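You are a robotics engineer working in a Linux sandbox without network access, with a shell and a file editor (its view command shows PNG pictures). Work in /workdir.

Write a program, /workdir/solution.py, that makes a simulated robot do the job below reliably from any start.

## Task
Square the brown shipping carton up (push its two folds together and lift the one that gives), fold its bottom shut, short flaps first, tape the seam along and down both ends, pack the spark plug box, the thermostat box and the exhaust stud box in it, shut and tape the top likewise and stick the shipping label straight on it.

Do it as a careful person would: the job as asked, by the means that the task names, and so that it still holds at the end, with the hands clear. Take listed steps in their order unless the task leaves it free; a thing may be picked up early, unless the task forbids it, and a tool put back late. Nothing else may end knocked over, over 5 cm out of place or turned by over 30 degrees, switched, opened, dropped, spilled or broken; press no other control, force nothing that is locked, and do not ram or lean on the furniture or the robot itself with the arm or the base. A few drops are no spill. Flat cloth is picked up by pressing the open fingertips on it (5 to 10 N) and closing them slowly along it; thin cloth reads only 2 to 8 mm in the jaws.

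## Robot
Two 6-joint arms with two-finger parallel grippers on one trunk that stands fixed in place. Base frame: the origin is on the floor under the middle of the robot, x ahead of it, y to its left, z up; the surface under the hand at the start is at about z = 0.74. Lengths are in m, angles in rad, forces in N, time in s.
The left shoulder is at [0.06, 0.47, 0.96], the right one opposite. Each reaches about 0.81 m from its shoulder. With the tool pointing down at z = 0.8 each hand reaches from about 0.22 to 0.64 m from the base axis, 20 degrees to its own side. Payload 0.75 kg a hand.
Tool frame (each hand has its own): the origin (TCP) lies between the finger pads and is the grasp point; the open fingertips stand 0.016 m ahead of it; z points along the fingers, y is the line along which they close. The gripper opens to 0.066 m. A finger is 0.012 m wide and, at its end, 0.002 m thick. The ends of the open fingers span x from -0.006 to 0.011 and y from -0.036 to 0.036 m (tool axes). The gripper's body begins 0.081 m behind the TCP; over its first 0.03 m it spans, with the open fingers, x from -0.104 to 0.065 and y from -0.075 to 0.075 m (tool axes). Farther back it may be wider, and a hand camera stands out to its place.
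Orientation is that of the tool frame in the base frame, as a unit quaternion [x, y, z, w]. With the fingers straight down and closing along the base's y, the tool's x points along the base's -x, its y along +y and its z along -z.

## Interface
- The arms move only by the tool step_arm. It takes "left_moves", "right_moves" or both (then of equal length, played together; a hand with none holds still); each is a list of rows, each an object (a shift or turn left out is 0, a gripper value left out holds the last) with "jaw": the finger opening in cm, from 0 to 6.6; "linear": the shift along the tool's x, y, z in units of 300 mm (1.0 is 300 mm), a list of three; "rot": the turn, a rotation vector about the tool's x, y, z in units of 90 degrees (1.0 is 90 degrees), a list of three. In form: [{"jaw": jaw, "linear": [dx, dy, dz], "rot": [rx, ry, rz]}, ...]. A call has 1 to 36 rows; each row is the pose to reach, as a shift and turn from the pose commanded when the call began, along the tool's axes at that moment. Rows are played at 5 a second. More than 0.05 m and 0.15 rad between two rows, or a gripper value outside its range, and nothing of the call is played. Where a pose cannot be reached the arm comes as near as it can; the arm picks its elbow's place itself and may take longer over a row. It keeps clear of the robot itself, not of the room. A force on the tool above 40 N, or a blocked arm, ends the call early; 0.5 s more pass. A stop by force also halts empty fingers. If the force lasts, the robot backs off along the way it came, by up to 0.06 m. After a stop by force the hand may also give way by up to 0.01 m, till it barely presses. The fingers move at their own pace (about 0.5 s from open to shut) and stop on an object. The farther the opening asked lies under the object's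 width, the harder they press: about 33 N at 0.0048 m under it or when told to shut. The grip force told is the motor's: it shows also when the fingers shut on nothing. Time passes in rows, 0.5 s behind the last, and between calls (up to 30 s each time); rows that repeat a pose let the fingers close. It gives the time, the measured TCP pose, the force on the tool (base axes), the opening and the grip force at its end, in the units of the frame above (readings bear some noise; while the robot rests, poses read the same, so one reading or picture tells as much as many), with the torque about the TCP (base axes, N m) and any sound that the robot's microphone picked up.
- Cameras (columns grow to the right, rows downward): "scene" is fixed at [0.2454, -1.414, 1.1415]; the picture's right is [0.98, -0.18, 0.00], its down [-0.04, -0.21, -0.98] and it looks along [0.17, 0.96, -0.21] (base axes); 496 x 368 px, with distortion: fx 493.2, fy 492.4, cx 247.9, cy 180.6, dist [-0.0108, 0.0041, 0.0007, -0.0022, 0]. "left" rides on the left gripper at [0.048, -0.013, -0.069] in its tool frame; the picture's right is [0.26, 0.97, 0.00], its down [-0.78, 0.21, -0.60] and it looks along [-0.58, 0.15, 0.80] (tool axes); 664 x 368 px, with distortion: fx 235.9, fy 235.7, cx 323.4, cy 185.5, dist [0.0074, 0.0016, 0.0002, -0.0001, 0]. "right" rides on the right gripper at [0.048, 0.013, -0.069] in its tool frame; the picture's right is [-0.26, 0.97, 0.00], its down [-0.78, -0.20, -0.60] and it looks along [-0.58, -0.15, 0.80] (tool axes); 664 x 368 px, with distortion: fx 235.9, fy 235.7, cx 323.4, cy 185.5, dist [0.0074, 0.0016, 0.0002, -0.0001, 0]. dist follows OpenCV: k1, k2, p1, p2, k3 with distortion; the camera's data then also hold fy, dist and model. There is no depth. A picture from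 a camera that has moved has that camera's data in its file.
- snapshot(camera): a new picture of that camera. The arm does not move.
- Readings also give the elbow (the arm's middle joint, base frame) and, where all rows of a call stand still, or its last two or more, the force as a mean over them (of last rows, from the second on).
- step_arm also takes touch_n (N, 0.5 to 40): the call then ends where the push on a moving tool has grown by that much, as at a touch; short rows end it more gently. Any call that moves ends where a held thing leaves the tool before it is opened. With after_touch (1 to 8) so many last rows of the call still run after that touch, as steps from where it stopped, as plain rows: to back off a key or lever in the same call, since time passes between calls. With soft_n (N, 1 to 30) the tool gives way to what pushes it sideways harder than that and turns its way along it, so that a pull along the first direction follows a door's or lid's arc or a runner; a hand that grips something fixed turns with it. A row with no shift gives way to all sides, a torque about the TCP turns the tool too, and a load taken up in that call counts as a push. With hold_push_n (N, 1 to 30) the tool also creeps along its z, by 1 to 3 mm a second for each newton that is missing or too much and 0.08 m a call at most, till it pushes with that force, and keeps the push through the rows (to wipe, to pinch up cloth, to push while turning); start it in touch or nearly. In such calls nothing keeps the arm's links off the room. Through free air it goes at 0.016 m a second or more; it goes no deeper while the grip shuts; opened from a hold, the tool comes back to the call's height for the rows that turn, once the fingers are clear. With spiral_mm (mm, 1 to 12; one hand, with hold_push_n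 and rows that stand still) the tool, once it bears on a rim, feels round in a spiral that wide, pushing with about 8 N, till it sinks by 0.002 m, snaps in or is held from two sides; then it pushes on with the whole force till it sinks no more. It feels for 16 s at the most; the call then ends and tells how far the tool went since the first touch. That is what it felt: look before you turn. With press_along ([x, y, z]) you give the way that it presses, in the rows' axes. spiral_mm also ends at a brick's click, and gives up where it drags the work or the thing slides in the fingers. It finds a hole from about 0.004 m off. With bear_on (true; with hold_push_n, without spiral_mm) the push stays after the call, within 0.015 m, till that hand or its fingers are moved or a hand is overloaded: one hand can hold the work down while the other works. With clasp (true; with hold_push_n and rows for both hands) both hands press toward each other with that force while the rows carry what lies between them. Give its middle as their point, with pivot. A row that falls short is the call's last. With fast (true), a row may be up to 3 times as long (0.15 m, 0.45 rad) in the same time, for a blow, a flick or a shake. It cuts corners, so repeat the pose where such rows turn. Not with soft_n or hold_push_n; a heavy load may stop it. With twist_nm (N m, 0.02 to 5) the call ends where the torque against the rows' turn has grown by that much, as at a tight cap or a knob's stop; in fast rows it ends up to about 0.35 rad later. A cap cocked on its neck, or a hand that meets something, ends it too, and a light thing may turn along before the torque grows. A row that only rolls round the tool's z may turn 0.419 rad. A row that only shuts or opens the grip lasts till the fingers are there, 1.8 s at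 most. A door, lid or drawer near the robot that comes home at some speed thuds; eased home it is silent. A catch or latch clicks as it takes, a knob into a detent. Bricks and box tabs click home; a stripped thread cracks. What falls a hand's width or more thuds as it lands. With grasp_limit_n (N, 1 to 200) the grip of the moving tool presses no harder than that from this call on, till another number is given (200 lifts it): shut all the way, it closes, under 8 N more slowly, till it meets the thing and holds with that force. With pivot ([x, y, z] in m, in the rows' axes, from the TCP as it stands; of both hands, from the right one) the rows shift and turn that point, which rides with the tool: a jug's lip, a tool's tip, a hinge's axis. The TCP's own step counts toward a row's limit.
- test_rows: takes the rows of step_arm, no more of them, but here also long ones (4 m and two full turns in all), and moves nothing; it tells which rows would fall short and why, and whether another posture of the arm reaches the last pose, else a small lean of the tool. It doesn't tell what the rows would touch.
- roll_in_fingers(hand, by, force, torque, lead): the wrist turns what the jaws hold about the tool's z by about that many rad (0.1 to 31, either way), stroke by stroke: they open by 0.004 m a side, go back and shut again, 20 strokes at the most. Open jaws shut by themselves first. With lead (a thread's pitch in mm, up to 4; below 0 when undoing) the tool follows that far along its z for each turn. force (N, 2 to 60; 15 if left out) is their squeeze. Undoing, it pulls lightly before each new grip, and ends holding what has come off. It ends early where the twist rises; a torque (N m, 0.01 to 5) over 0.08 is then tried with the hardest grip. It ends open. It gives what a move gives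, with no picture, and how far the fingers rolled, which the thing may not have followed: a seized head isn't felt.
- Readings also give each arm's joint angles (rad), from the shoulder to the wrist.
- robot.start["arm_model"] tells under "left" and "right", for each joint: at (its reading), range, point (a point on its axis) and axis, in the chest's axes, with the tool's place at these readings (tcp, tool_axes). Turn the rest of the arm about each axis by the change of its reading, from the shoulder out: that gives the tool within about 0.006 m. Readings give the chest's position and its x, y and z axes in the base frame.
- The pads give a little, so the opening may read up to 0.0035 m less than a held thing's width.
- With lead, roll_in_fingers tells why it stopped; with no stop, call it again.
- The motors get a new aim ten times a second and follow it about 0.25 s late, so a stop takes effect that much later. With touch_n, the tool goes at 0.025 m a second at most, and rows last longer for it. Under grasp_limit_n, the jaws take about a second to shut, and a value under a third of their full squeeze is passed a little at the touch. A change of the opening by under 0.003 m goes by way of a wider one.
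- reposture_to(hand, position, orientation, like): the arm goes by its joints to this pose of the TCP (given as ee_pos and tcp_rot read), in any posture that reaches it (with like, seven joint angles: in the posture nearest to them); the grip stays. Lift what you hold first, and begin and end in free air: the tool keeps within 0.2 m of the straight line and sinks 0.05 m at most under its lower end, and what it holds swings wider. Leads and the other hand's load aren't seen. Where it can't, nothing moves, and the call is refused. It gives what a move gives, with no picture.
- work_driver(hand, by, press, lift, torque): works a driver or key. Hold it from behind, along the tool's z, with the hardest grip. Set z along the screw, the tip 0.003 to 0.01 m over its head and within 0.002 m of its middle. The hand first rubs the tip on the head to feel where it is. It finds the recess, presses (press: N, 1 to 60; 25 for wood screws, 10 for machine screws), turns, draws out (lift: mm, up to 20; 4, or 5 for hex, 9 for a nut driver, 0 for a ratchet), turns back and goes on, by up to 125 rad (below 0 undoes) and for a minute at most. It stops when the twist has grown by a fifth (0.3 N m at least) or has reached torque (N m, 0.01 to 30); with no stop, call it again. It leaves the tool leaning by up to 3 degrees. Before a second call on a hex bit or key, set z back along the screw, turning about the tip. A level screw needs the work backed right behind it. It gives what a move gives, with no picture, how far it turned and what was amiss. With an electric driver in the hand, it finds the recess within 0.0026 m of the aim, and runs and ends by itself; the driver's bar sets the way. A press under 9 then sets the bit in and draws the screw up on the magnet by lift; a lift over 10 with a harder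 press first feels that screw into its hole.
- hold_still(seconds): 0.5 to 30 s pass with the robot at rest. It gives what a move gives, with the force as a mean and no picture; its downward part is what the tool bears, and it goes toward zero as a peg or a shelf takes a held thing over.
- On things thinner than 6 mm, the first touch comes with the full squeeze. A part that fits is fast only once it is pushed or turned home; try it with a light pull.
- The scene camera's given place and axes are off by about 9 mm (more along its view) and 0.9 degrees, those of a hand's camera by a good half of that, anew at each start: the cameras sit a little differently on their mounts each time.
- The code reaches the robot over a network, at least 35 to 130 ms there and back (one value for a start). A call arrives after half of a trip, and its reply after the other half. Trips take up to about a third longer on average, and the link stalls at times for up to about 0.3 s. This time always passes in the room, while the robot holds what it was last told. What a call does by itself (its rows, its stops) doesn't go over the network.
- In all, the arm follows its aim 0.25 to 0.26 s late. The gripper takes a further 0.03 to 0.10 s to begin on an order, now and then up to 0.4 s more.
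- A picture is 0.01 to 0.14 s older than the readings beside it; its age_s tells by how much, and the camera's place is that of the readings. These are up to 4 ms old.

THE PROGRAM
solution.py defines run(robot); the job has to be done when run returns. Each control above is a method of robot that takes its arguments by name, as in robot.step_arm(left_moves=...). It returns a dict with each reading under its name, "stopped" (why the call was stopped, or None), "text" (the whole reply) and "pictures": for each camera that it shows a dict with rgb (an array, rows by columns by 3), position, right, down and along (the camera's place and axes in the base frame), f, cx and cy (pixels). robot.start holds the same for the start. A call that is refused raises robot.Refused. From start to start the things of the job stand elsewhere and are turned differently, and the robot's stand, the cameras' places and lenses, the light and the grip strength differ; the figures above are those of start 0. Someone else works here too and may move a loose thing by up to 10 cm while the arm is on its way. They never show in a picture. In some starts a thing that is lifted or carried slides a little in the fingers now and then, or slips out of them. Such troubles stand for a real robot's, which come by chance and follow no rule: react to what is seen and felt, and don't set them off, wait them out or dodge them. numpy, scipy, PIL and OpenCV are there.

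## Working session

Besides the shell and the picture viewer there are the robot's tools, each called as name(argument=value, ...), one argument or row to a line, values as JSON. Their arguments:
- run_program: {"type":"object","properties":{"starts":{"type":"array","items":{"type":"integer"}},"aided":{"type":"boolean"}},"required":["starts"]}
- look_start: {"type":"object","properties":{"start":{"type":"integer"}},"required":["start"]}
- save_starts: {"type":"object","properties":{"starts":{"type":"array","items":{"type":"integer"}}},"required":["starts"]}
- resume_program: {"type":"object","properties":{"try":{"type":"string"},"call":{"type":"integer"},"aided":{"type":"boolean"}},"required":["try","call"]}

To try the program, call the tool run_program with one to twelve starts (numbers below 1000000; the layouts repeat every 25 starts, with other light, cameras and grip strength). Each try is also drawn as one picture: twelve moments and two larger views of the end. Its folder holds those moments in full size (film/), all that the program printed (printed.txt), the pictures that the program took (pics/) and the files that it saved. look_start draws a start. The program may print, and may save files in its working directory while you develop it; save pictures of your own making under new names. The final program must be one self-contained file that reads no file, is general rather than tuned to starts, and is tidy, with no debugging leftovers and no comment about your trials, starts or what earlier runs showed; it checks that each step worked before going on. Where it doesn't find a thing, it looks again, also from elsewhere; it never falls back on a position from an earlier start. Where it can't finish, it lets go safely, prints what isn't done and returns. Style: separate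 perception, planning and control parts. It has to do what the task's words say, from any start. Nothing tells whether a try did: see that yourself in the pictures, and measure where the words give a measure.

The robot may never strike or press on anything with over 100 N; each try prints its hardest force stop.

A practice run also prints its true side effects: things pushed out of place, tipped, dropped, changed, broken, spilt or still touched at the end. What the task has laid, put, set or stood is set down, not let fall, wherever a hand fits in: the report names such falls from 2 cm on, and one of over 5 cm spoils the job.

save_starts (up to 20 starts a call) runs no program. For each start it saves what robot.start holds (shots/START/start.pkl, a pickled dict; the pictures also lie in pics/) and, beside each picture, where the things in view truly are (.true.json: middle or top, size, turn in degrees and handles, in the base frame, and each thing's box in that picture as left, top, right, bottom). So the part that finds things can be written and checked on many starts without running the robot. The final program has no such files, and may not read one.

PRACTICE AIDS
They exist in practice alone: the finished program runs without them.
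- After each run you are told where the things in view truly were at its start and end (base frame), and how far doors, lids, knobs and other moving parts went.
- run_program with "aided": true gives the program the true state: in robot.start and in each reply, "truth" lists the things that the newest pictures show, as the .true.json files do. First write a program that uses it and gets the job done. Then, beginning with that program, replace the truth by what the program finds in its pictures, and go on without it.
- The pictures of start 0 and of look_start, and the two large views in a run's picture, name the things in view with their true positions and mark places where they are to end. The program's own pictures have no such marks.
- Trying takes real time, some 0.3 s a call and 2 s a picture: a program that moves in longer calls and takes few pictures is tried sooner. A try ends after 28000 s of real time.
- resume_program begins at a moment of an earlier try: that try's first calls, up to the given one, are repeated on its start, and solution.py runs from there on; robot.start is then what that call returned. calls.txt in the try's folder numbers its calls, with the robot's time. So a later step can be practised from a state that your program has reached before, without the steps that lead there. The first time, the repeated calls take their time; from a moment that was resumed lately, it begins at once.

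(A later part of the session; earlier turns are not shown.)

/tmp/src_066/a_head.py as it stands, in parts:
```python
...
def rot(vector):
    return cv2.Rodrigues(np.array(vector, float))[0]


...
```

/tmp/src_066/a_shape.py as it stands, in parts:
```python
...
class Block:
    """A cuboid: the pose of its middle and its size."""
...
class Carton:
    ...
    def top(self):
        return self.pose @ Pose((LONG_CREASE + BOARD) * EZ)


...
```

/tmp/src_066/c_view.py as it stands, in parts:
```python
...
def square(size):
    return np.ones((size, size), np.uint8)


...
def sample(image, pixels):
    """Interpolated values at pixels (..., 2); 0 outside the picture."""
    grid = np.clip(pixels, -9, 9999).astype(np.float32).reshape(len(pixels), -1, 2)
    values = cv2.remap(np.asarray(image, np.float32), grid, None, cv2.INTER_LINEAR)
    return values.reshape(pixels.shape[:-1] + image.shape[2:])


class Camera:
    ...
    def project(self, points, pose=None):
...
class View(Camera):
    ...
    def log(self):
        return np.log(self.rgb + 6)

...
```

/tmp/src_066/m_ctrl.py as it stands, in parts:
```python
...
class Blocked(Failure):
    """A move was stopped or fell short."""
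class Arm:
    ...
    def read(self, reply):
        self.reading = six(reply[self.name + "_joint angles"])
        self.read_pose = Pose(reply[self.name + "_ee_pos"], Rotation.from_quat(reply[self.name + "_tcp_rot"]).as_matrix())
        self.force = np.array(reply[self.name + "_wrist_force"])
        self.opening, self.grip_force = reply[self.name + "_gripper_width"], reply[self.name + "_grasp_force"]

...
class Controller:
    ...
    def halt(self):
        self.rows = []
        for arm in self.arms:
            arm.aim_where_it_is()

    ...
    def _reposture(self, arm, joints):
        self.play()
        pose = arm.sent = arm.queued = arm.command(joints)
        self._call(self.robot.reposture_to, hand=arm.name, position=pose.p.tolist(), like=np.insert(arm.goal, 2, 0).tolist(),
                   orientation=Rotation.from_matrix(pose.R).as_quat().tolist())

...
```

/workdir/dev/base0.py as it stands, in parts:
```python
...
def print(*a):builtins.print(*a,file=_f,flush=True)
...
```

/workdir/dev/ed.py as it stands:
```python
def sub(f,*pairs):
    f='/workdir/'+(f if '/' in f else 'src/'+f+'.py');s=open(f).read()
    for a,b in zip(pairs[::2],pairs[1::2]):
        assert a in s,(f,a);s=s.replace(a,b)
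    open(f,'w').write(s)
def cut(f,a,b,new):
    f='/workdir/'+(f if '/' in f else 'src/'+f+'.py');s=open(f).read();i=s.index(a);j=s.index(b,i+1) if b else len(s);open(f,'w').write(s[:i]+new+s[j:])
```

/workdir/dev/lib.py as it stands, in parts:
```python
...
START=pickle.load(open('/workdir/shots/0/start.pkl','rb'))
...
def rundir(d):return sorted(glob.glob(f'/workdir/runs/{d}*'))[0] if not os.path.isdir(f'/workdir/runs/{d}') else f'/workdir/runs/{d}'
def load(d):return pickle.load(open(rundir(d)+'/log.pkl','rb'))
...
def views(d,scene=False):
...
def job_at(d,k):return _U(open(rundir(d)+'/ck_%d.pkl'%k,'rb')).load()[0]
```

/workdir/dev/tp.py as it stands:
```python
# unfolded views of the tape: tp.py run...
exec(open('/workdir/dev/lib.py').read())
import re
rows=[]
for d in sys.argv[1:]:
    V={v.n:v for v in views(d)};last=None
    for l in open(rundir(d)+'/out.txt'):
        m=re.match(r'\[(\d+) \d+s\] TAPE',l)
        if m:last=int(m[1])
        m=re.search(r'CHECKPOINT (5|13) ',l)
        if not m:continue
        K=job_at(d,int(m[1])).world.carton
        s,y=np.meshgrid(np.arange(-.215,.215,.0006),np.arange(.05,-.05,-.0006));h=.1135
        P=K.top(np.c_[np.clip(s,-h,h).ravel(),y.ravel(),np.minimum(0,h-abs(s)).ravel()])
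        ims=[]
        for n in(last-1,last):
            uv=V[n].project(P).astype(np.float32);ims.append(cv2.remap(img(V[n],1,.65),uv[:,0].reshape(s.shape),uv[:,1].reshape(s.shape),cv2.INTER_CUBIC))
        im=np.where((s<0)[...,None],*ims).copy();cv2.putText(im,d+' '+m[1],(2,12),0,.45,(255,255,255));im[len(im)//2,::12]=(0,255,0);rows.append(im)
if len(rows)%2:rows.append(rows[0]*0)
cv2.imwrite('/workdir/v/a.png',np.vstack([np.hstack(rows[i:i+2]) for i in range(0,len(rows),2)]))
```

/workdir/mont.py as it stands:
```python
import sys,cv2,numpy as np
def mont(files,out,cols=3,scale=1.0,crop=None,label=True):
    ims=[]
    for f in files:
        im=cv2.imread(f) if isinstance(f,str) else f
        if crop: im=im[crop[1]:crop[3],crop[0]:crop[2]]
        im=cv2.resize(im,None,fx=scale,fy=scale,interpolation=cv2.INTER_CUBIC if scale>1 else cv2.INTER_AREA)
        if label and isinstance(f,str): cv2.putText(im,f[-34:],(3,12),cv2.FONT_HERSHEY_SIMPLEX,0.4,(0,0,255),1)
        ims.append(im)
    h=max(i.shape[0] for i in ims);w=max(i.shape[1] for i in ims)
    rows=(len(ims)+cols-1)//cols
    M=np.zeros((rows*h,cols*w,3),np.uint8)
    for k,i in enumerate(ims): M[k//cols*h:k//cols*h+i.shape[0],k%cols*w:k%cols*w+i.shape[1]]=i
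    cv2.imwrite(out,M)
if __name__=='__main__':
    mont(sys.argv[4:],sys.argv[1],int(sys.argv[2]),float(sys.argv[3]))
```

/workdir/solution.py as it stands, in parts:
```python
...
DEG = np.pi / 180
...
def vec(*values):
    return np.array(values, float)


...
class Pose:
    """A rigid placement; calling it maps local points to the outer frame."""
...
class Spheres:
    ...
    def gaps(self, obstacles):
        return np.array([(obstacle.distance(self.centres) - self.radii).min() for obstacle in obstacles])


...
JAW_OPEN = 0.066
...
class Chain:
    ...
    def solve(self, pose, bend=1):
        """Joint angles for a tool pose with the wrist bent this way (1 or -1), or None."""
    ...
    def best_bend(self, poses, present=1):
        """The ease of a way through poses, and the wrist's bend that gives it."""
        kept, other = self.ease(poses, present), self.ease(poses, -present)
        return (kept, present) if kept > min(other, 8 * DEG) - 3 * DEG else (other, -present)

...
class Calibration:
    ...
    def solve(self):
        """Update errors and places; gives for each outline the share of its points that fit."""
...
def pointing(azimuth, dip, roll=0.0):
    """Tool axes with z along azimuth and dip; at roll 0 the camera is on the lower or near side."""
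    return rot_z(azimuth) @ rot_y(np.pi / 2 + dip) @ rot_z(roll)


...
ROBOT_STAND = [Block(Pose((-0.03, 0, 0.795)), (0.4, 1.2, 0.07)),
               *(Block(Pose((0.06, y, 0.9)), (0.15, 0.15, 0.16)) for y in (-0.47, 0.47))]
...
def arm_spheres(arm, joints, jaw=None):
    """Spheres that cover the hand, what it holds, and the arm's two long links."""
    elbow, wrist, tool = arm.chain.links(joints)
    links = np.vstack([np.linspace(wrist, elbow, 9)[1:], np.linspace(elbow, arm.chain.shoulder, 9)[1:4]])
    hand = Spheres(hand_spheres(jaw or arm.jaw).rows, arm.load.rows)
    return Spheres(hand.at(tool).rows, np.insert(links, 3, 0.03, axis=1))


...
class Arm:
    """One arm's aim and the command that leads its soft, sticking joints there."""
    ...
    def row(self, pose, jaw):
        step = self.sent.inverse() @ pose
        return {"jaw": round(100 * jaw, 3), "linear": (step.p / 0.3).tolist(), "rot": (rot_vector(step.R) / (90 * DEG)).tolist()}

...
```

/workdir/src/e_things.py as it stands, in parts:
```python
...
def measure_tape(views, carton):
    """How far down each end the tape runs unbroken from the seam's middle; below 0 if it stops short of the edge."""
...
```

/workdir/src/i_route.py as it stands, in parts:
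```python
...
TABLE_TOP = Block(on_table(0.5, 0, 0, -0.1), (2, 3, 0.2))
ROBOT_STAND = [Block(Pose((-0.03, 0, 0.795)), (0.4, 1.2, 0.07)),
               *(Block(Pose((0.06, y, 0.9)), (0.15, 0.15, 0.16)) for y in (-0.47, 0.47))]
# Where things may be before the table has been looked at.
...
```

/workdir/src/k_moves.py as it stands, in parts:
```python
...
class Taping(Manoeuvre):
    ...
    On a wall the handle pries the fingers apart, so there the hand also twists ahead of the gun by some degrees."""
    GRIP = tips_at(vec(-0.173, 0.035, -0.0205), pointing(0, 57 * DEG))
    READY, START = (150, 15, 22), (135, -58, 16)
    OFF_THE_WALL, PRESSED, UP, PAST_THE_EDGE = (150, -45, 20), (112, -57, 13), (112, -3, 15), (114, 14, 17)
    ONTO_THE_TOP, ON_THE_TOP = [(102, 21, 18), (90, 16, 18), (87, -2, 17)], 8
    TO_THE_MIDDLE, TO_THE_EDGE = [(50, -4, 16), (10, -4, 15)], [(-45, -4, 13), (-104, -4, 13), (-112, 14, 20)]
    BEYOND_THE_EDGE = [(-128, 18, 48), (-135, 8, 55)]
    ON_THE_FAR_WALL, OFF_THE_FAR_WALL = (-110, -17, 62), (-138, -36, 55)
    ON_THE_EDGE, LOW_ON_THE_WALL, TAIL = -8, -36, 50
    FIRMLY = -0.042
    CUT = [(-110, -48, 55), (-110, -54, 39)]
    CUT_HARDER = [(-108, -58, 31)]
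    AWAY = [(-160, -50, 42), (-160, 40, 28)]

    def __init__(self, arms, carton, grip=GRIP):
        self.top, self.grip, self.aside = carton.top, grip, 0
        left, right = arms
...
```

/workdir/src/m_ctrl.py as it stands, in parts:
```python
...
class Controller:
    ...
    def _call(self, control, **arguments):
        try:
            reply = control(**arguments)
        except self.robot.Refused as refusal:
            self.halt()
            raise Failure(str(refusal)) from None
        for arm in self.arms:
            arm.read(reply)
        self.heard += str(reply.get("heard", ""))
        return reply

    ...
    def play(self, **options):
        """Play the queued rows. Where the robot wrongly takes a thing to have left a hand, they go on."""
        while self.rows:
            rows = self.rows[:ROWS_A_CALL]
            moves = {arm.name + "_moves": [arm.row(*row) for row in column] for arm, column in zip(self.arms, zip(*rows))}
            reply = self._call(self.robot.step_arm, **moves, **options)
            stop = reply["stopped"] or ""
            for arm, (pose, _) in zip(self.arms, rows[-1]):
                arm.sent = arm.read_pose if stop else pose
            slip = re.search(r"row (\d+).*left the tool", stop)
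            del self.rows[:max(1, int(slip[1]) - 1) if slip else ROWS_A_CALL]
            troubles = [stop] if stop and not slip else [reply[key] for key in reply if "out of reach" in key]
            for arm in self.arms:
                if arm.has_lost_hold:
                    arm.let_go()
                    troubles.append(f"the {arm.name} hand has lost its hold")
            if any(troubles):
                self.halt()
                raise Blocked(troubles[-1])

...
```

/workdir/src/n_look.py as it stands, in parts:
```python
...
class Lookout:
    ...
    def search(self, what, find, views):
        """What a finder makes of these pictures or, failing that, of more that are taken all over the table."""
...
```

```bash
cd /workdir; export OMP_NUM_THREADS=1; grep -n "TROUBLE\|!!" runs/066_start32/out.txt | head -20; python3 - <<'E'
exec(open('/workdir/dev/lib.py').read())
L=load('066_start32')
for e in L:
    if any('out of reach' in k for k in e['r']):
        print(e['n'],{k:v for k,v in e['r'].items() if 'out of reach' in k or k=='stopped'}); print(e['r']['text'][:600]); break
E
cat dev/dry1.py
```

```text
7:[52 114s] !! left hand out of reach, approached as far as the arm can row 3 (row 3: the arm would meet the robot's body; short by 0.004 m and 0.0 rad)
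8:[52 114s] TROUBLE Blocked("row 3 (row 3: the arm would meet the robot's body; short by 0.004 m and 0.0 rad)" play:2188<move:2192<set_down:2599<clear_table:2574<place_flat_carton:2613<square_up:2637<guarded:3205
11:[72 151s] !! left hand out of reach, approached as far as the arm can row 4 (row 4: the arm would meet the robot's body; short by 0.005 m and 0.0 rad)
12:[72 151s] TROUBLE Blocked("row 4 (row 4: the arm would meet the robot's body; short by 0.005 m and 0.0 rad)" play:2188<move:2192<set_down:2599<clear_table:2574<place_flat_carton:2613<square_up:2637<guarded:3205
15:[98 193s] !! left hand out of reach, approached as far as the arm can row 3 (row 3: the arm would meet the robot's body; short by 0.003 m and 0.0 rad)
16:[98 193s] TROUBLE Blocked("row 3 (row 3: the arm would meet the robot's body; short by 0.003 m and 0.0 rad)" play:2188<move:2192<set_down:2599<clear_table:2574<place_flat_carton:2613<square_up:2637<guarded:3205
19:[132 241s] !! left hand out of reach, approached as far as the arm can row 1 (row 1: the arm would meet the robot's body; short by 0.006 m and 0.0 rad)
20:[132 241s] TROUBLE Blocked("row 1 (row 1: the arm would meet the robot's body; short by 0.006 m and 0.0 rad)" play:2188<move:2192<set_down:2599<clear_table:2574<place_flat_carton:2613<square_up:2637<guarded:3205
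23:[164 291s] !! left hand out of reach, approached as far as the arm can row 4 (row 4: the arm would meet the robot's body; short by 0.004 m and 0.0 rad)
24:[164 291s] TROUBLE Blocked("row 4 (row 4: the arm would meet the robot's body; short by 0.004 m and 0.0 rad)" play:2188<move:2192<set_down:2599<clear_table:2574<place_flat_carton:2613<square_up:2637<guarded:3205
52 {'stopped': None, 'left hand out of reach, approached as far as the arm can': "row 3 (row 3: the arm would meet the robot's body; short by 0.004 m and 0.0 rad)"}
time_s: 114.3
left_ee_pos: [0.2601, 0.3898, 0.8033]
left_tcp_rot: [0.999, -0.018, 0.031, 0.009]
left_wrist_force: [2.3, -0.2, 6.9]
left_torque: [0.14, 0.26, -0.08]
left_gripper_width: 0.0475
left_grasp_force: 33.5
left_joint angles: [0.386, -0.028, 0.0, 2.641, -0.012, 0.463, -2.782]
left_elbow: [0.107, 0.451, 1.262]
left hand out of reach, approached as far as the arm can: row 3 (row 3: the arm would meet the robot's body; short by 0.004 m and 0.0 rad)
right_ee_pos: [0.33, -0.4262, 1.0585]
right_tcp_rot: [-0.115, 0.992, 0.008, 0.047]
right_wrist_force: [7.4, 0.0, 1.8]
right_torque: [-0.06, 0.1
exec(open('/workdir/dev/lib.py').read())
import traceback
def probe(*a):pass
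def where(): return '<'.join('%s:%d'%(f.name,f.lineno) for f in traceback.extract_tb(sys.exc_info()[2])[:0:-1])
def job(s):
    global note
    out=[];note=lambda *a:out.append(' '.join(map(str,a))) if a[0]!='TAPE' else 0
    W=pickle.load(open('/workdir/worlds/%d.pkl'%s,'rb'))
    class Fake:
        Refused=RuntimeError;start=START;t=0;n=0;p=0;hops=0
        def step_arm(s,**k):
            r={k:v for k,v in START.items() if 'reach' not in k};s.t+=.6+.2*len(k.get('left_moves',[]));s.n+=1;r['stopped']=None;r['heard']='snap rip';r['left_wrist_force']=[0,0,18]
            for a in J.arms:
                r[a.name+'_joint angles']=list(np.insert(a.goal,2,0));w=0;tip=a.aim(FINGERTIP)
                r[a.name+'_ee_pos']=a.aim.p;r[a.name+'_tcp_rot']=Rotation.from_matrix(a.aim.R).as_quat()
                for b in J.world.goods.values():
                    if b.distance(tip)<0:w=b.size[0]
                if J.world.gun and GUN.at(J.world.gun).distance(tip)<.01:w=.022
                if a.jaw==0 and 0<a.opening<.06 and not w and getattr(a,'held',0):w=a.opening
                if a.jaw==0 and not w and J.world.carton and J.world.carton.panels()[6].distance(tip)<.03 and not J.world.carton.upright:w=.003
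                a.held=w if a.jaw==0 else 0
                r[a.name+'_gripper_width']=max(a.jaw,w)
            return r
        def reposture_to(s,**k):s.hops+=1;s.t+=2;return s.step_arm()
    R=Fake();J=Job(R);L=J.lookout;w=J.world
    def look(arm):J.pilot.play();R.p+=1
    J.pilot.look=look
    def survey():w.__dict__.update({k:v for k,v in W.__dict__.items()});L.calibration=Calibration([]);L.calibration.places.append(vec(*W.flat.p[:2],W.flat.yaw));L.calibration.relocate=lambda v:True
    L.survey=survey
    G=globals();G['track_carton']=lambda v,g,gun,t:(g[0],0);G['carton_has_moved']=lambda *a:False;G['gun_lies_at']=G['shows_in_carton']=lambda *a:True;G['track_gun']=lambda v,e:e;G['measure_tape']=lambda *a:[.06,.06]
    G['find_goods']=lambda name,views,table,floor=0:w.goods.get(name) if not floor else Block(w.carton.pose,GOODS[name][1]);G['find_gun']=lambda v,table:w.gun;G['find_feeder']=lambda v,table:w.feeder;G['find_label']=lambda v,expected,m:expected
    G['roller_aside']=lambda *a:0
    def clasp(plan,sq):
        J.pilot.move({a:plan.clasp(a,0,.012) for a in J.arms});J.pilot.move({a:plan.clasp(a,0,-.004) for a in J.arms});return -.004
    J.pilot.clasp=clasp
    exec(open('/workdir/dev/dry_patch.py').read(),{**G,**locals()})
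    t0=time.time();ts=[]
    try:
        for k,(what,step) in enumerate(J.steps()):J.insist(step,1);ts.append(round(R.t))
    except Exception as e:out.append('END %d %s %r'%(k,where(),e))
    if not J.manoeuvres:return str((s,out))
    out.insert(0,'merit %.1f %s'%(min(m.merit(w.furniture) for m in J.manoeuvres),' '.join(perr(p,Pose())[:-2] for p in(J.squaring_station,J.folding_station,J.taping_station,w.carton.pose))))
    return '%d: %s calls %d pics %d hops %d cpu %d %s'%(s,ts[-1],R.n,R.p,R.hops,time.time()-t0,' '.join(out[:1]+out[1:][-1:]))
print(*pmap(job,list(map(int,sys.argv[1:])) or sorted(int(f[:-4]) for f in os.listdir('/workdir/worlds'))),sep='\n')
```

```bash
cd /workdir; export OMP_NUM_THREADS=1; cat src/*.py > solution.py; cat >> solution.py <<'E'

import pickle
def run(robot):
    arm=Arm('left',robot.start);rng=np.random.default_rng(0);out=[]
    while len(out)<600:
        p=vec(rng.uniform(.17,.36),rng.uniform(.1,.55),rng.uniform(.755,.9))
        P=Pose(p,pointing(rng.uniform(-np.pi,np.pi),rng.uniform(45,90)*DEG,rng.uniform(-np.pi,np.pi)))
        e,b=arm.chain.best_bend([P],1)
        if e<-5*DEG:continue
        q=arm.chain.solve(P,b);g=arm_spheres(arm,q,JAW_OPEN).gaps(ROBOT_STAND)
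        if not -.005<g.min()<.06:continue
        try:r=robot.test_rows(left_moves=[arm.row(P,JAW_OPEN)]);t=r['text']
        except robot.Refused as x:t='REF '+str(x)
        out.append((P.p,P.R,q,g,t))
    pickle.dump(out,open('tr.pkl','wb'))
E
python3 -m py_compile solution.py
```

```text
(no output)
```

run_program(
  starts=[32],
  aided=true,
)

```text
start 32: the program ran to its end; ended at 82 s after 600 calls; force stops 0; side effects: none; picture: runs/067_start32/film.png
truly, at the start (base frame, m): brown shipping carton middle [0.382, -0.135, 0.742], turned -87.0 degrees; spark plug box middle [0.347, 0.096, 0.76], turned -70.0 degrees; brown shipping carton inside top [0.338, -0.138, 0.818], turned -87.0 degrees; thermostat box middle [0.418, 0.202, 0.76], turned 133.0 degrees; exhaust stud box middle [0.591, -0.047, 0.755], turned -95.0 degrees; shipping label middle [0.529, 0.14, 0.815], turned -89.0 degrees; brown shipping carton left bottom flap middle [0.295, -0.105, 0.748], turned to 0.0 degrees (shut 90.0, open 0.0); brown shipping carton left wall middle [0.38, -0.1, 0.748], turned to 2.0 degrees (shut 90.0, open 0.0); brown shipping carton front bottom flap middle [0.293, -0.14, 0.742], turned to 0.0 degrees (shut 90.0, open 0.0); brown shipping carton left top flap middle [0.465, -0.096, 0.748], turned to 0.0 degrees (shut 90.0, open 0.0); brown shipping carton front top flap middle [0.471, -0.131, 0.742], turned to 0.0 degrees (shut 90.0, open 0.0); brown shipping carton back bottom flap middle [0.301, -0.29, 0.751], turned to 0.0 degrees (shut 90.0, open 0.0); brown shipping carton back wall middle [0.39, -0.285, 0.751], turned to 178.0 degrees (shut 90.0, open 0.0); label feeder middle [0.562, 0.141, 0.777], turned -89.0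 degrees; brown shipping carton back top flap middle [0.479, -0.28, 0.751], turned to 0.0 degrees (shut 90.0, open 0.0); leaflet middle [0.697, -0.307, 0.873], turned -91.0 degrees
truly, at the end (base frame, m): brown shipping carton middle [0.382, -0.135, 0.742], turned -87.0 degrees; spark plug box middle [0.347, 0.096, 0.76], turned -70.0 degrees; brown shipping carton inside top [0.338, -0.138, 0.818], turned -87.0 degrees; thermostat box middle [0.418, 0.202, 0.76], turned 133.0 degrees; exhaust stud box middle [0.591, -0.047, 0.755], turned -95.0 degrees; shipping label middle [0.529, 0.14, 0.815], turned -89.0 degrees; brown shipping carton left bottom flap middle [0.295, -0.105, 0.748], turned to 0.0 degrees (shut 90.0, open 0.0); brown shipping carton left wall middle [0.38, -0.1, 0.748], turned to 2.0 degrees (shut 90.0, open 0.0); brown shipping carton front bottom flap middle [0.293, -0.14, 0.742], turned to 0.0 degrees (shut 90.0, open 0.0); brown shipping carton left top flap middle [0.465, -0.096, 0.748], turned to 0.0 degrees (shut 90.0, open 0.0); brown shipping carton front top flap middle [0.471, -0.131, 0.742], turned to 0.0 degrees (shut 90.0, open 0.0); brown shipping carton back bottom flap middle [0.301, -0.29, 0.751], turned to 0.0 degrees (shut 90.0, open 0.0); brown shipping carton back wall middle [0.39, -0.285, 0.751], turned to 178.0 degrees (shut 90.0, open 0.0); label feeder middle [0.562, 0.141, 0.777], turned -89.0 degrees; brown shipping carton back top flap middle [0.479, -0.28, 0.751], turned to 0.0 degrees (shut 90.0, open 0.0); leaflet middle [0.697, -0.307, 0.873], turned -91.0 degrees
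truly, parts that move: brown shipping carton left bottom flap turns from 90 (shut) to 0 (open) degrees: 0 at the start, 0 to 0 on the way, 0 at the end; brown shipping carton left wall turns from 90 (shut) to 0 (open) degrees: 2 at the start, 2 to 2 on the way, 2 at the end; brown shipping carton front bottom flap turns from 90 (shut) to 0 (open) degrees: 0 at the start, 0 to 0 on the way, 0 at the end; brown shipping carton left top flap turns from 90 (shut) to 0 (open) degrees: 0 at the start, 0 to 0 on the way, 0 at the end; brown shipping carton front top flap turns from 90 (shut) to 0 (open) degrees: 0 at the start, 0 to 0 on the way, 0 at the end; brown shipping carton back bottom flap turns from 90 (shut) to 0 (open) degrees: 0 at the start, 0 to 0 on the way, 0 at the end; brown shipping carton back wall turns from 90 (shut) to 0 (open) degrees: 178 at the start, 178 to 178 on the way, 178 at the end; brown shipping carton back top flap turns from 90 (shut) to 0 (open) degrees: 0 at the start, 0 to 0 on the way, 0 at the end
```

```bash
cd /workdir; export OMP_NUM_THREADS=1; python3 - <<'E'
exec(open('/workdir/dev/lib.py').read())
import collections
O=pickle.load(open(rundir('067')+'/tr.pkl','rb'))
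print(collections.Counter(re.sub(r'[\d.]+','#',o[4])[:110] for o in O).most_common(12))
B=[o for o in O if 'body' in o[4]]
B.sort(key=lambda o:-o[3].min())
for o in B[:25]:print(o[0].round(3),(o[2]/DEG).round(),(o[3]*1e3).round(),re.search(r'short by [\d.]+ m and [\d.]+',o[4])[0])
E
```

```text
[('every row is in reach', 430), ('left hand would fall short: row # (row #: joint # at its end (# is at the shoulder); short by # m and # rad; a', 83), ("left hand would fall short: row # (row #: the arm would meet the robot's body; short by # m and # rad; no clea", 65), ("left hand would fall short: row # (row #: the arm can't take that pose from this posture; short by # m and # r", 11), ('left hand would fall short: row # (row #: joint # at its end (# is at the shoulder); short by # m and # rad; n', 10), ("left hand would fall short: row # (row #: the arm would meet the robot's body; short by # m and # rad; another", 1)]
[0.198 0.422 0.836] [ 15.  14. 135.   3.  75. 105.] [ 15. 748.  27.] short by 0.004 m and 0.017
[0.227 0.537 0.767] [ -15.   11.  148.  -11.   33. -164.] [ 26. 856.  14.] short by 0.023 m and 0.14
[0.203 0.471 0.854] [  6. -12. 150.  -5.  59. -93.] [ 18. 745.  13.] short by 0.007 m and 0.035
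[0.244 0.53  0.833] [ -52.   -1.  152. -136.  -51.  -12.] [ 16. 878.  12.] short by 0.063 m and 0.262
[0.248 0.471 0.766] [ -6.   6. 156.  17.  17. 123.] [ 23. 802.  10.] short by 0.03 m and 0.192
[0.177 0.434 0.87 ] [ 15.   4. 139.   1.  80.  69.] [ 15. 757.   9.] short by 0.032 m and 0.105
[0.206 0.453 0.796] [  9.   6. 149.  -2.  47. 152.] [  8. 768.  19.] short by 0.024 m and 0.14
[0.242 0.507 0.768] [-13.   6. 156.   5.  19.  99.] [  7. 847.  26.] short by 0.015 m and 0.07
[0.239 0.283 0.79 ] [ 46.   6. 146.   2.  20. -41.] [  5. 588.  81.] short by 0.005 m and 0.035
[0.188 0.495 0.772] [ -2.  12. 151.  -9.  41.   6.] [  5. 805.  22.] short by 0.004 m and 0.0
[0.196 0.173 0.813] [ 56.  19. 119.  19.  54.  61.] [  5. 496. 115.] short by 0.006 m and 0.017
[0.234 0.244 0.816] [ 66.  11. 131. -27.  47.  30.] [  5. 523. 120.] short by 0.006 m and 0.017
[0.191 0.115 0.832] [ 66.  12. 125.  14.  29.  38.] [  5. 460. 126.] short by 0.006 m and 0.017
[0.229 0.13  0.828] [  67.    9.  140. -140.    9.   68.] [  4. 499. 117.] short by 0.008 m and 0.087
[0.189 0.218 0.769] [  52.   39.  105.   15.   79. -114.] [  4. 501.  81.] short by 0.028 m and 0.279
[0.217 0.203 0.838] [ 74.   1. 145. 116. -26. -14.] [  4. 546.  96.] short by 0.004 m and 0.017
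[0.214 0.156 0.786] [ 64.  20. 121.   1.  38. -89.] [  4. 479. 114.] short by 0.02 m and 0.209
[0.212 0.297 0.835] [ 63.  16. 126. -18.  72.  29.] [  3. 544. 101.] short by 0.008 m and 0.035
[0.248 0.536 0.791] [ -33.   -1.  158. -140.  -22.    2.] [  3. 844.  13.] short by 0.055 m and 0.227
[0.22  0.383 0.78 ] [ 37.  13. 142. -11.  46. 155.] [  3. 689.  45.] short by 0.019 m and 0.105
[0.191 0.228 0.821] [ 42.  26. 116.  28.  76.  18.] [  3. 552. 102.] short by 0.01 m and 0.035
[0.211 0.315 0.795] [ 44.  28. 120.   1.  74. 128.] [  3. 608.  86.] short by 0.009 m and 0.052
[0.213 0.248 0.838] [ 53.  -9. 157.  61.   4.  90.] [  3. 616.  13.] short by 0.007 m and 0.052
[0.227 0.143 0.812] [ 68.  16. 123. -18.  34. -47.] [  3. 450. 121.] short by 0.006 m and 0.07
[0.174 0.431 0.871] [ 36.  -4. 145. -11.  75.  23.] [ 18. 704.   2.] short by 0.012 m and 0.017
```

```bash
cd /workdir; export OMP_NUM_THREADS=1; python3 - <<'E'
exec(open('/workdir/dev/lib.py').read())
O=pickle.load(open(rundir('067')+'/tr.pkl','rb'))
arm=Arm('left',START)
B=[arm_spheres(arm,o[2],JAW_OPEN) for o in O if 'body' in o[4]];G=[arm_spheres(arm,o[2],JAW_OPEN) for o in O if 'every' in o[4]]
X=arm_spheres(arm,vec(0.386, -0.028, 2.641, -0.012, 0.463, -2.782),.048)
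for sx,sy,sz,z in [(.15,.15,.16,.9),(.19,.19,.16,.9),(.2,.19,.2,.9),(.17,.17,.24,.92),(.19,.19,.24,.92),(.2,.2,.28,.94),(.22,.2,.24,.92),(.22,.22,.28,.94)]:
    S=[ROBOT_STAND[0],Block(Pose((.06,.47,z)),(sx,sy,sz))]
    b=np.sort([s.gaps(S).min() for s in B])[::-1];g=np.array([s.gaps(S).min() for s in G])
    print(sx,sy,sz,z,(b[:6]*1e3).round(),'good lost',(g<.007).sum(),len(g),'case32',(X.gaps(S)*1e3).round())
q2=np.array([o[2][2] for o in O])/DEG;bad=np.array(['body' in o[4] and o[3].min()>.007 for o in O]);print(np.sort(q2[bad]))
E
```

```text
0.15 0.15 0.16 0.9 [15. 14. 13. 12. 10.  9.] good lost 29 430 case32 [64.  4.]
0.19 0.19 0.16 0.9 [7. 6. 5. 5. 5. 5.] good lost 79 430 case32 [ 64. -16.]
0.2 0.19 0.2 0.9 [5. 5. 5. 5. 4. 4.] good lost 97 430 case32 [ 64. -21.]
0.17 0.17 0.24 0.92 [15.  8.  7.  5.  5.  5.] good lost 56 430 case32 [64. -6.]
0.19 0.19 0.24 0.92 [7. 6. 5. 5. 5. 5.] good lost 88 430 case32 [ 64. -16.]
0.2 0.2 0.28 0.94 [5. 5. 5. 5. 4. 4.] good lost 186 430 case32 [ 64. -21.]
0.22 0.2 0.24 0.92 [5. 5. 5. 5. 4. 4.] good lost 130 430 case32 [ 64. -31.]
0.22 0.22 0.28 0.94 [5. 5. 5. 4. 4. 4.] good lost 228 430 case32 [ 64. -31.]
[134.8229 139.3734 148.4636 148.5934 149.692  152.3302 155.9265]
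```

```bash
cd /workdir; export OMP_NUM_THREADS=1; python3 - <<'E'
exec(open('/workdir/dev/lib.py').read())
L=load('066_start32')
def rp(s):return Pose(s['left_ee_pos'],Rotation.from_quat(s['left_tcp_rot']).as_matrix())
import pickle
sent=None
for e in L:
    if e['kind']=='reposture_to' and e['args']['hand']=='left':sent=Pose(e['args']['position'],Rotation.from_quat(e['args']['orientation']).as_matrix());print('repost')
    if e['kind']!='step_arm':continue
    if sent is None:sent=rp(e['state']);continue
    r=e['args']['left_moves'][-1];sent=sent@Pose(np.array(r['linear'])*.3,rot(np.array(r['rot'])*90*DEG))
    if e['r']['stopped']:sent=rp(e['state']);print('stop')
    o=any('out of reach' in k for k in e['r'])
    if e['n']>40 and(o or e['n']%4==0):print(e['n'],((sent.p-rp(e['state']).p)*1e3).round(),'OUT' if o else '',end=' | ')
E
```

```text
44 [ -1.   0. -11.]  | 48 [ 6. -9. 17.]  | 52 [ -2.   0. -13.] OUT | 56 [  1.  -1. -15.]  | 60 [  0.   0. -14.]  | 64 [  4.  -3. -12.]  | 68 [ 8. -8. 11.]  | 72 [ -1.   0. -17.] OUT | 76 [ 7. -3.  1.]  | 80 [  2.   0. -19.]  | 84 [ 3. -1. -3.]  | 88 [ -0.  -0. -21.]  | 92 [  2.  -4. -18.]  | 96 [  6.  -2. -15.]  | 98 [ -2.   1. -23.] OUT | 100 [  6.  -2. -14.]  | 104 [ 8. -4. -3.]  | 108 [ 5. -6.  0.]  | 112 [ 6. -7. -0.]  | 116 [ 2. -2. -4.]  | 120 [  4.  -4. -22.]  | 124 [  3.  -1. -17.]  | 128 [ -1.   1. -25.]  | 132 [ -6.   1. -47.] OUT | 136 [ -4.  -4. -26.]  | 140 [ -2.  -3. -43.]  | 144 [  4.  -5. -23.]  | 148 [ -1.   1. -45.]  | 152 [ -3.  -4. -45.]  | 156 [ -1.   1. -41.]  | 160 [ -5.   2. -48.]  | 164 [ -7.   2. -51.] OUT | 
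```

```bash
cd /workdir; export OMP_NUM_THREADS=1; python3 - <<'E'
exec(open('/workdir/dev/ed.py').read())
sub('i_route','''Block(Pose((-0.03, 0, 0.795)), (0.4, 1.2, 0.07)),
               *(Block(Pose((0.06, y, 0.9)), (0.15, 0.15, 0.16))''','''Block(Pose((-0.027, 0, 0.795)), (0.4, 1.2, 0.07)),
               *(Block(Pose((0.06, y, 0.9)), (0.21, 0.2, 0.2))''')
sub('m_ctrl','''            troubles = [stop] if stop and not slip else [reply[key] for key in reply if "out of reach" in key]
''','''            short = [arm for arm in self.arms if any(key.startswith(arm.name + " hand out of reach") for key in reply)]
            troubles = [stop] if stop and not slip else [f"the {arm.name} arm has fallen short" for arm in short]
''','''                self.halt()
                raise Blocked(troubles[-1])
''','''                self.halt()
                for arm in short:  # the robot's aim is now unknown, so it is set anew
                    with suppress(Failure):
                        self._reposture(arm, arm.joints)
                raise Blocked(troubles[-1])
''')
sub('k_moves','TAIL = -8, -36, 50','TAIL = -8, -36, 56')
E
python3 dev/tp.py 066_start31 066_start33 066_start34; ls runs | tail -30; (python3 dev/dry1.py > /tmp/dry.txt 2>&1 &)
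```

```text
047_start2
048_start19
049_start0
049_start13
049_start15
049_start19
050_start19
051_start19
052_start19
053_start19
054_start19
055_start26
055_start28
056_start25
056_start27
057_start27
058_start27
059_start27
060_start29
060_start30
061_start27
062_start27
063_start27
064_start27
065_start27
066_start31
066_start32
066_start33
066_start34
067_start32
```

View /workdir/v/a.png

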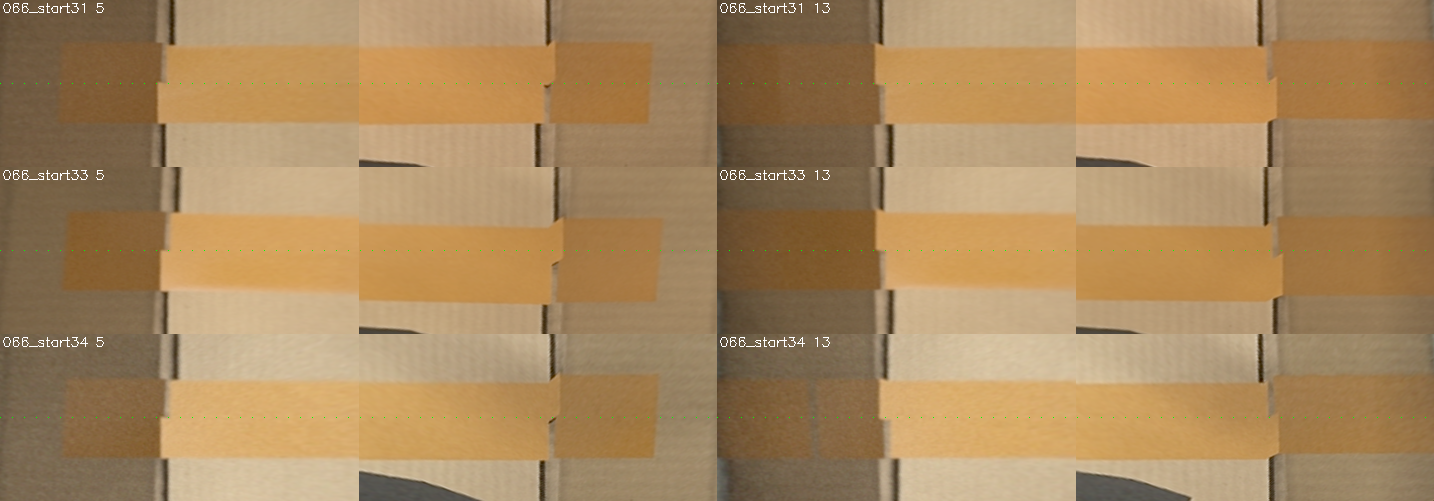

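```bash
cd /workdir; export OMP_NUM_THREADS=1; cat src/c_view.py; cat > dev/gap.py <<'E'
exec(open('/workdir/dev/lib.py').read())
import re
cases=[]
for d in sys.argv[1:]:
    V={v.n:v for v in views(d)};last=None
    for l in open(rundir(d)+'/out.txt'):
        m=re.match(r'\[(\d+) \d+s\] TAPE',l)
        if m:last=int(m[1])
        m=re.search(r'CHECKPOINT (5|13) ',l)
        if not m or not last:continue
        K=job_at(d,int(m[1])).world.carton
        for v,side in((V[last-1],-1),(V[last],1)):
            dep,y=np.meshgrid(np.arange(.012,.062,.001),np.linspace(-.016,.016,17))
            P=K.top(np.stack([0*y+side*.1135,y,-dep],-1))
            pr=sample(v.log[...,0]-v.log[...,2],v.project(P)).mean(0)
            dip=cv2.morphologyEx(pr,cv2.MORPH_BLACKHAT,np.ones(11))[:,0] if 0 else cv2.morphologyEx(pr[None],cv2.MORPH_BLACKHAT,square(11))[0]
            print(d,m[1],side,'level %.2f dip %.3f at %d'%(np.median(pr),dip.max(),12+dip.argmax()),np.round(measure_tape([V[last-1],V[last]],K),3))
E
python3 dev/gap.py 066_start31 066_start33 066_start34 060_start30 055_start26 055_start28 056_start25
```

```text
# =============================================================================
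# Perception: pictures, colours and edges
# =============================================================================

# Log colour ratios (red/green, blue/green) beside the table's: hue, its tolerance, least and most strength.
COLOURS = {"card": (-52, 17, 0.17, 0.43), "tape": (-55, 16, 0.47, 1.6), "red": (-2, 16, 0.45, 2.0),
           "yellow": (-90, 16, 0.45, 2.5), "green": (-158, 22, 0.26, 2.0), "blue": (131, 11, 0.27, 2.0)}
NEUTRAL = vec(-0.04, 0.12)


def square(size):
    return np.ones((size, size), np.uint8)


def opened(mask, size):
    return cv2.morphologyEx(mask.astype(np.uint8), cv2.MORPH_OPEN, square(size)) > 0


def closed(mask, size):
    return cv2.morphologyEx(mask.astype(np.uint8), cv2.MORPH_CLOSE, square(size)) > 0


def grown(mask, size):
    return cv2.dilate(mask.astype(np.uint8), square(size)) > 0


def sample(image, pixels):
    """Interpolated values at pixels (..., 2); 0 outside the picture."""
    grid = np.clip(pixels, -9, 9999).astype(np.float32).reshape(len(pixels), -1, 2)
    values = cv2.remap(np.asarray(image, np.float32), grid, None, cv2.INTER_LINEAR)
    return values.reshape(pixels.shape[:-1] + image.shape[2:])


class Camera:
    """A hand's camera as it took a picture: its lens, and the joint readings that place it."""

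    def __init__(self, picture, chain, reading):
        self.chain, self.reading = chain, reading
        self.focal = vec(picture["f"], picture.get("fy", picture["f"]))
        self.centre = vec(picture["cx"], picture["cy"])
        self.dist = np.array(picture.get("dist", np.zeros(5)), float)
        self.size = vec(*picture["rgb"].shape[1::-1])

    @property
    def pose(self):
        return self.chain.camera(self.reading)

    def project(self, points, pose=None):
        X = (pose or self.pose).local(points)
        depth = np.maximum(X[..., 2], 1e-3)
        x, y = np.clip(X[..., 0] / depth, -30, 30), np.clip(X[..., 1] / depth, -30, 30)
        k1, k2, p1, p2, _ = self.dist
        r = np.minimum(x * x + y * y, 4.0)
        gain = 1 + k1 * r + k2 * r * r + 2 * p1 * y + 2 * p2 * x
        return np.stack([x * gain + p2 * r, y * gain + p1 * r], -1) * self.focal + self.centre

    def rays(self, pixels):
        K = np.array([[self.focal[0], 0, self.centre[0]], [0, self.focal[1], self.centre[1]], [0, 0, 1]])
        flat = cv2.undistortPoints(np.array(pixels, float).reshape(-1, 1, 2), K, self.dist)[:, 0]
        return np.column_stack([flat, np.ones(len(flat))]) @ self.pose.R.T

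    def on_plane(self, pixels, point, normal=EZ):
        rays, eye = self.rays(pixels), self.pose.p
        return eye + rays * ((point - eye) @ normal / (rays @ normal))[:, None]

    def shows(self, pixels, border=3):
        return ((pixels > border) & (pixels < self.size - 1 - border)).all(-1)

    def normals(self, points, tangents, pose=None):
        """Pixels of edge points and the unit normals to the right of the edges' run."""
        pixels = self.project(points, pose)
        run = self.project(points + 1e-3 * tangents, pose) - pixels
        run /= np.linalg.norm(run, axis=1, keepdims=True) + 1e-9
        return pixels, np.column_stack([run[:, 1], -run[:, 0]])


class View(Camera):
    """A picture, with masks of what its colours show."""

    def __init__(self, picture, chain, reading):
        super().__init__(picture, chain, reading)
        self.camera = Camera(picture, chain, reading)
        self.rgb = cv2.GaussianBlur(picture["rgb"].astype(np.float32), (0, 0), 0.7)
        if chain.white is None:
            chain.white = self._table_colour()

    @property
    def log(self):
        return np.log(self.rgb + 6)

    def covered(self, points):
        """The mask of what a convex set of points covers."""
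        mask, points = np.zeros(self.rgb.shape[:2], np.uint8), points[self.pose.local(points)[:, 2] > 0.01]
        if len(points):
            cv2.fillConvexPoly(mask, cv2.convexHull(np.round(self.project(points)).astype(np.int32)), 1)
        return mask > 0

    def _table_colour(self):
        """The colour ratios of the bright surface straight below the camera."""
        x, y = np.meshgrid(np.arange(0.3, 0.62, 0.005), self.pose.p[1] + np.arange(-0.35, 0.35, 0.005))
        pixels = self.project(np.stack([x, y, 0 * x + TABLE], -1))
        values = sample(self.log, pixels)[self.shows(pixels)]
        low, high = np.percentile(values[:, 1], [75, 95])
        red, green, blue = values[(values[:, 1] >= low) & (values[:, 1] <= high)].T
        return vec(np.median(red - green), np.median(blue - green))

    @cached_property
    def chroma(self):
        log = self.log
        return cv2.GaussianBlur(log[..., ::2] - log[..., 1:2] - self.chain.white.astype(np.float32), (0, 0), 0.8)

    def mask(self, colour):
        hue, tolerance, least, most = COLOURS[colour]
        a, b = np.moveaxis(self.chroma, -1, 0)
        strength = np.hypot(a, b)
        return ((np.abs(wrap(np.arctan2(b, a) - hue * DEG)) < tolerance * DEG) & (strength > least)
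                & (strength < most) & (self.rgb.max(2) > 45))

    @cached_property
    def light(self):
        return self.rgb.max(2) / np.percentile(self.rgb[..., 1], 90)

    def tinted(self, tint, within):
        return np.linalg.norm(cv2.GaussianBlur(self.chroma, (0, 0), 1.2) - tint, axis=2) < within

    @cached_property
    def table_mask(self):
        return self.tinted((0, 0), 0.06) & (self.light > 0.55)

    @cached_property
    def white_mask(self):
        return self.tinted(NEUTRAL, 0.065) & (self.light > 0.6)

    @cached_property
    def pale_mask(self):
        """Table, walls and paper: the ground against which things show."""
        return self.tinted(NEUTRAL / 2, 0.15) & (self.light > 0.6)

    @cached_property
    def dark_patches(self):
        """Labels of the wide, dark and colourless patches, and those of them that reach the picture's border."""
        dark = self.tinted(1.3 * NEUTRAL, 0.21) & (self.light < 0.46) | (self.light < 0.15)
        labels = cv2.connectedComponents(opened(dark, 5).astype(np.uint8))[1]
        return labels, np.setdiff1d(np.concatenate([labels[0], labels[-1], labels[:, 0], labels[:, -1]]), 0)

    @cached_property
    def robot_mask(self):
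        return grown(np.isin(*self.dark_patches), 7)


def edge_points(segments, spacing):
    """Points along segments, with the segments' directions."""
    points, tangents = [], []
    for a, b in np.array(segments, float):
        count = max(2, int(np.linalg.norm(b - a) / spacing))
        points.append(a + np.outer((np.arange(count) + 0.5) / count, b - a))
        tangents.append(np.tile(unit(b - a), (count, 1)))
    return np.vstack(points), np.vstack(tangents)


def find_steps(image, pixels, normals, reach):
    """Along each normal, the place within reach where the image rises most, and that rise."""
    spans = (2, 4) if reach < 8 else (4, 8, 12)
    offsets = np.arange(-reach - 3, reach + 3.1, 0.25)
    profile = sample(image, pixels[:, None] + normals[:, None] * offsets[:, None])
    end = len(offsets) - 12
    rise = np.mean([profile[:, 12 + k:end + k] - profile[:, 12 - k:end - k] for k in spans], 0)
    best = (rise * (1 - 0.25 * np.abs(offsets[12:end]) / reach)).argmax(1)
    return pixels + normals * offsets[12 + best][:, None], rise[np.arange(len(best)), best]


def robust_fit(misfit, start, expected, spread, scale):
    """Parameters that minimise a misfit with outliers, each held near its expected value."""
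    def residuals(x):
        e = misfit(x) / scale
        return np.concatenate([np.sign(e) * np.sqrt(np.log1p(e * e)) * 0.5, (x - expected) / spread])
    return least_squares(residuals, start, x_scale=spread, max_nfev=12).x


class TopView:
    """Pictures laid onto a level plane, as a map whose rows run along x and columns along y."""

    def __init__(self, height, cell=0.004, x=(0.1, 0.9), y=(-0.9, 0.7)):
        self.cell = cell
        gx, gy = np.meshgrid(np.arange(*x, cell), np.arange(*y, cell), indexing="ij")
        self.points = np.stack([gx, gy, 0 * gx + TABLE + height], -1)

    def votes(self, views, mask_of):
        """+1 where the views that see a cell all show the mask there, -1 where none does, 0 unseen."""
        total, seen = 0.0, 0.0
        for view in views:
            pixels = view.project(self.points)
            clear = sample(~view.robot_mask, pixels)
            total = total + clear * (2 * sample(mask_of(view), pixels) - 1)
            seen = seen + clear
        return (total / np.maximum(seen, 1)).astype(np.float32)

    def best(self, votes, weight_of, radius, yaws):
        """The place where a pattern, given as a weight of its own x and y, fits best, and the fit (to 1)."""
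        cells = int(radius / self.cell)
        dx, dy = np.mgrid[-cells:cells + 1, -cells:cells + 1] * self.cell
        found = []
        for yaw in yaws:
            c, s = np.cos(yaw), np.sin(yaw)
            pattern = weight_of(c * dx + s * dy, c * dy - s * dx).astype(np.float32)
            fit = cv2.filter2D(votes, -1, pattern / np.abs(pattern).sum(), borderType=cv2.BORDER_CONSTANT)
            at = np.unravel_index(fit.argmax(), fit.shape)
            found.append((float(fit[at]), *self.points[at][:2], yaw))
        fit, *place = max(found)
        return vec(*place), fit


def framed(x, y, half_x, half_y, rim):
    """Weight 1 in a rectangle and -1 in a rim round it."""
    inner = (np.abs(x) < half_x) & (np.abs(y) < half_y)
    return 2.0 * inner - ((np.abs(x) < half_x + rim) & (np.abs(y) < half_y + rim))

066_start31 5 -1 level 1.16 dip 0.027 at 61 [0.063 0.066]
066_start31 5 1 level 1.33 dip 0.310 at 61 [0.063 0.066]
066_start31 13 -1 level 1.12 dip 0.017 at 22 [0.072 0.072]
066_start31 13 1 level 1.28 dip 0.009 at 17 [0.072 0.072]
066_start33 5 -1 level 1.30 dip 0.165 at 61 [0.066 0.063]
066_start33 5 1 level 1.23 dip 0.007 at 44 [0.066 0.063]
066_start33 13 -1 level 1.41 dip 0.020 at 46 [0.072 0.072]
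066_start33 13 1 level 1.24 dip 0.008 at 45 [0.072 0.072]
066_start34 5 -1 level 0.98 dip 0.064 at 61 [0.066 0.063]
066_start34 5 1 level 1.13 dip 0.011 at 21 [0.066 0.063]
066_start34 13 -1 level 0.95 dip 0.234 at 43 [0.072 0.072]
066_start34 13 1 level 1.11 dip 0.021 at 61 [0.072 0.072]
060_start30 5 -1 level 1.16 dip 0.015 at 61 [0.06  0.066]
060_start30 5 1 level 1.21 dip 0.322 at 61 [0.06  0.066]
060_start30 13 -1 level 1.14 dip 0.009 at 22 [0.072 0.072]
060_start30 13 1 level 1.25 dip 0.008 at 27 [0.072 0.072]
055_start26 5 -1 level 1.03 dip 0.087 at 61 [0.042 0.06 ]
055_start26 5 1 level 1.12 dip 0.007 at 12 [0.042 0.06 ]
055_start26 13 -1 level 1.03 dip 0.026 at 13 [0.069 0.072]
055_start26 13 1 level 1.25 dip 0.013 at 17 [0.069 0.072]
055_start28 5 -1 level 1.15 dip 0.038 at 61 [0.045 0.063]
055_start28 5 1 level 1.17 dip 0.006 at 12 [0.045 0.063]
055_start28 13 -1 level 0.99 dip 0.015 at 56 [0.072 0.072]
055_start28 13 1 level 1.18 dip 0.014 at 61 [0.072 0.072]
056_start25 5 -1 level 1.23 dip 0.206 at 61 [0.042 0.06 ]
056_start25 5 1 level 1.34 dip 0.026 at 12 [0.042 0.06 ]
056_start25 13 -1 level 1.09 dip 0.019 at 38 [0.072 0.072]
056_start25 13 1 level 1.29 dip 0.023 at 61 [0.072 0.072]
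```

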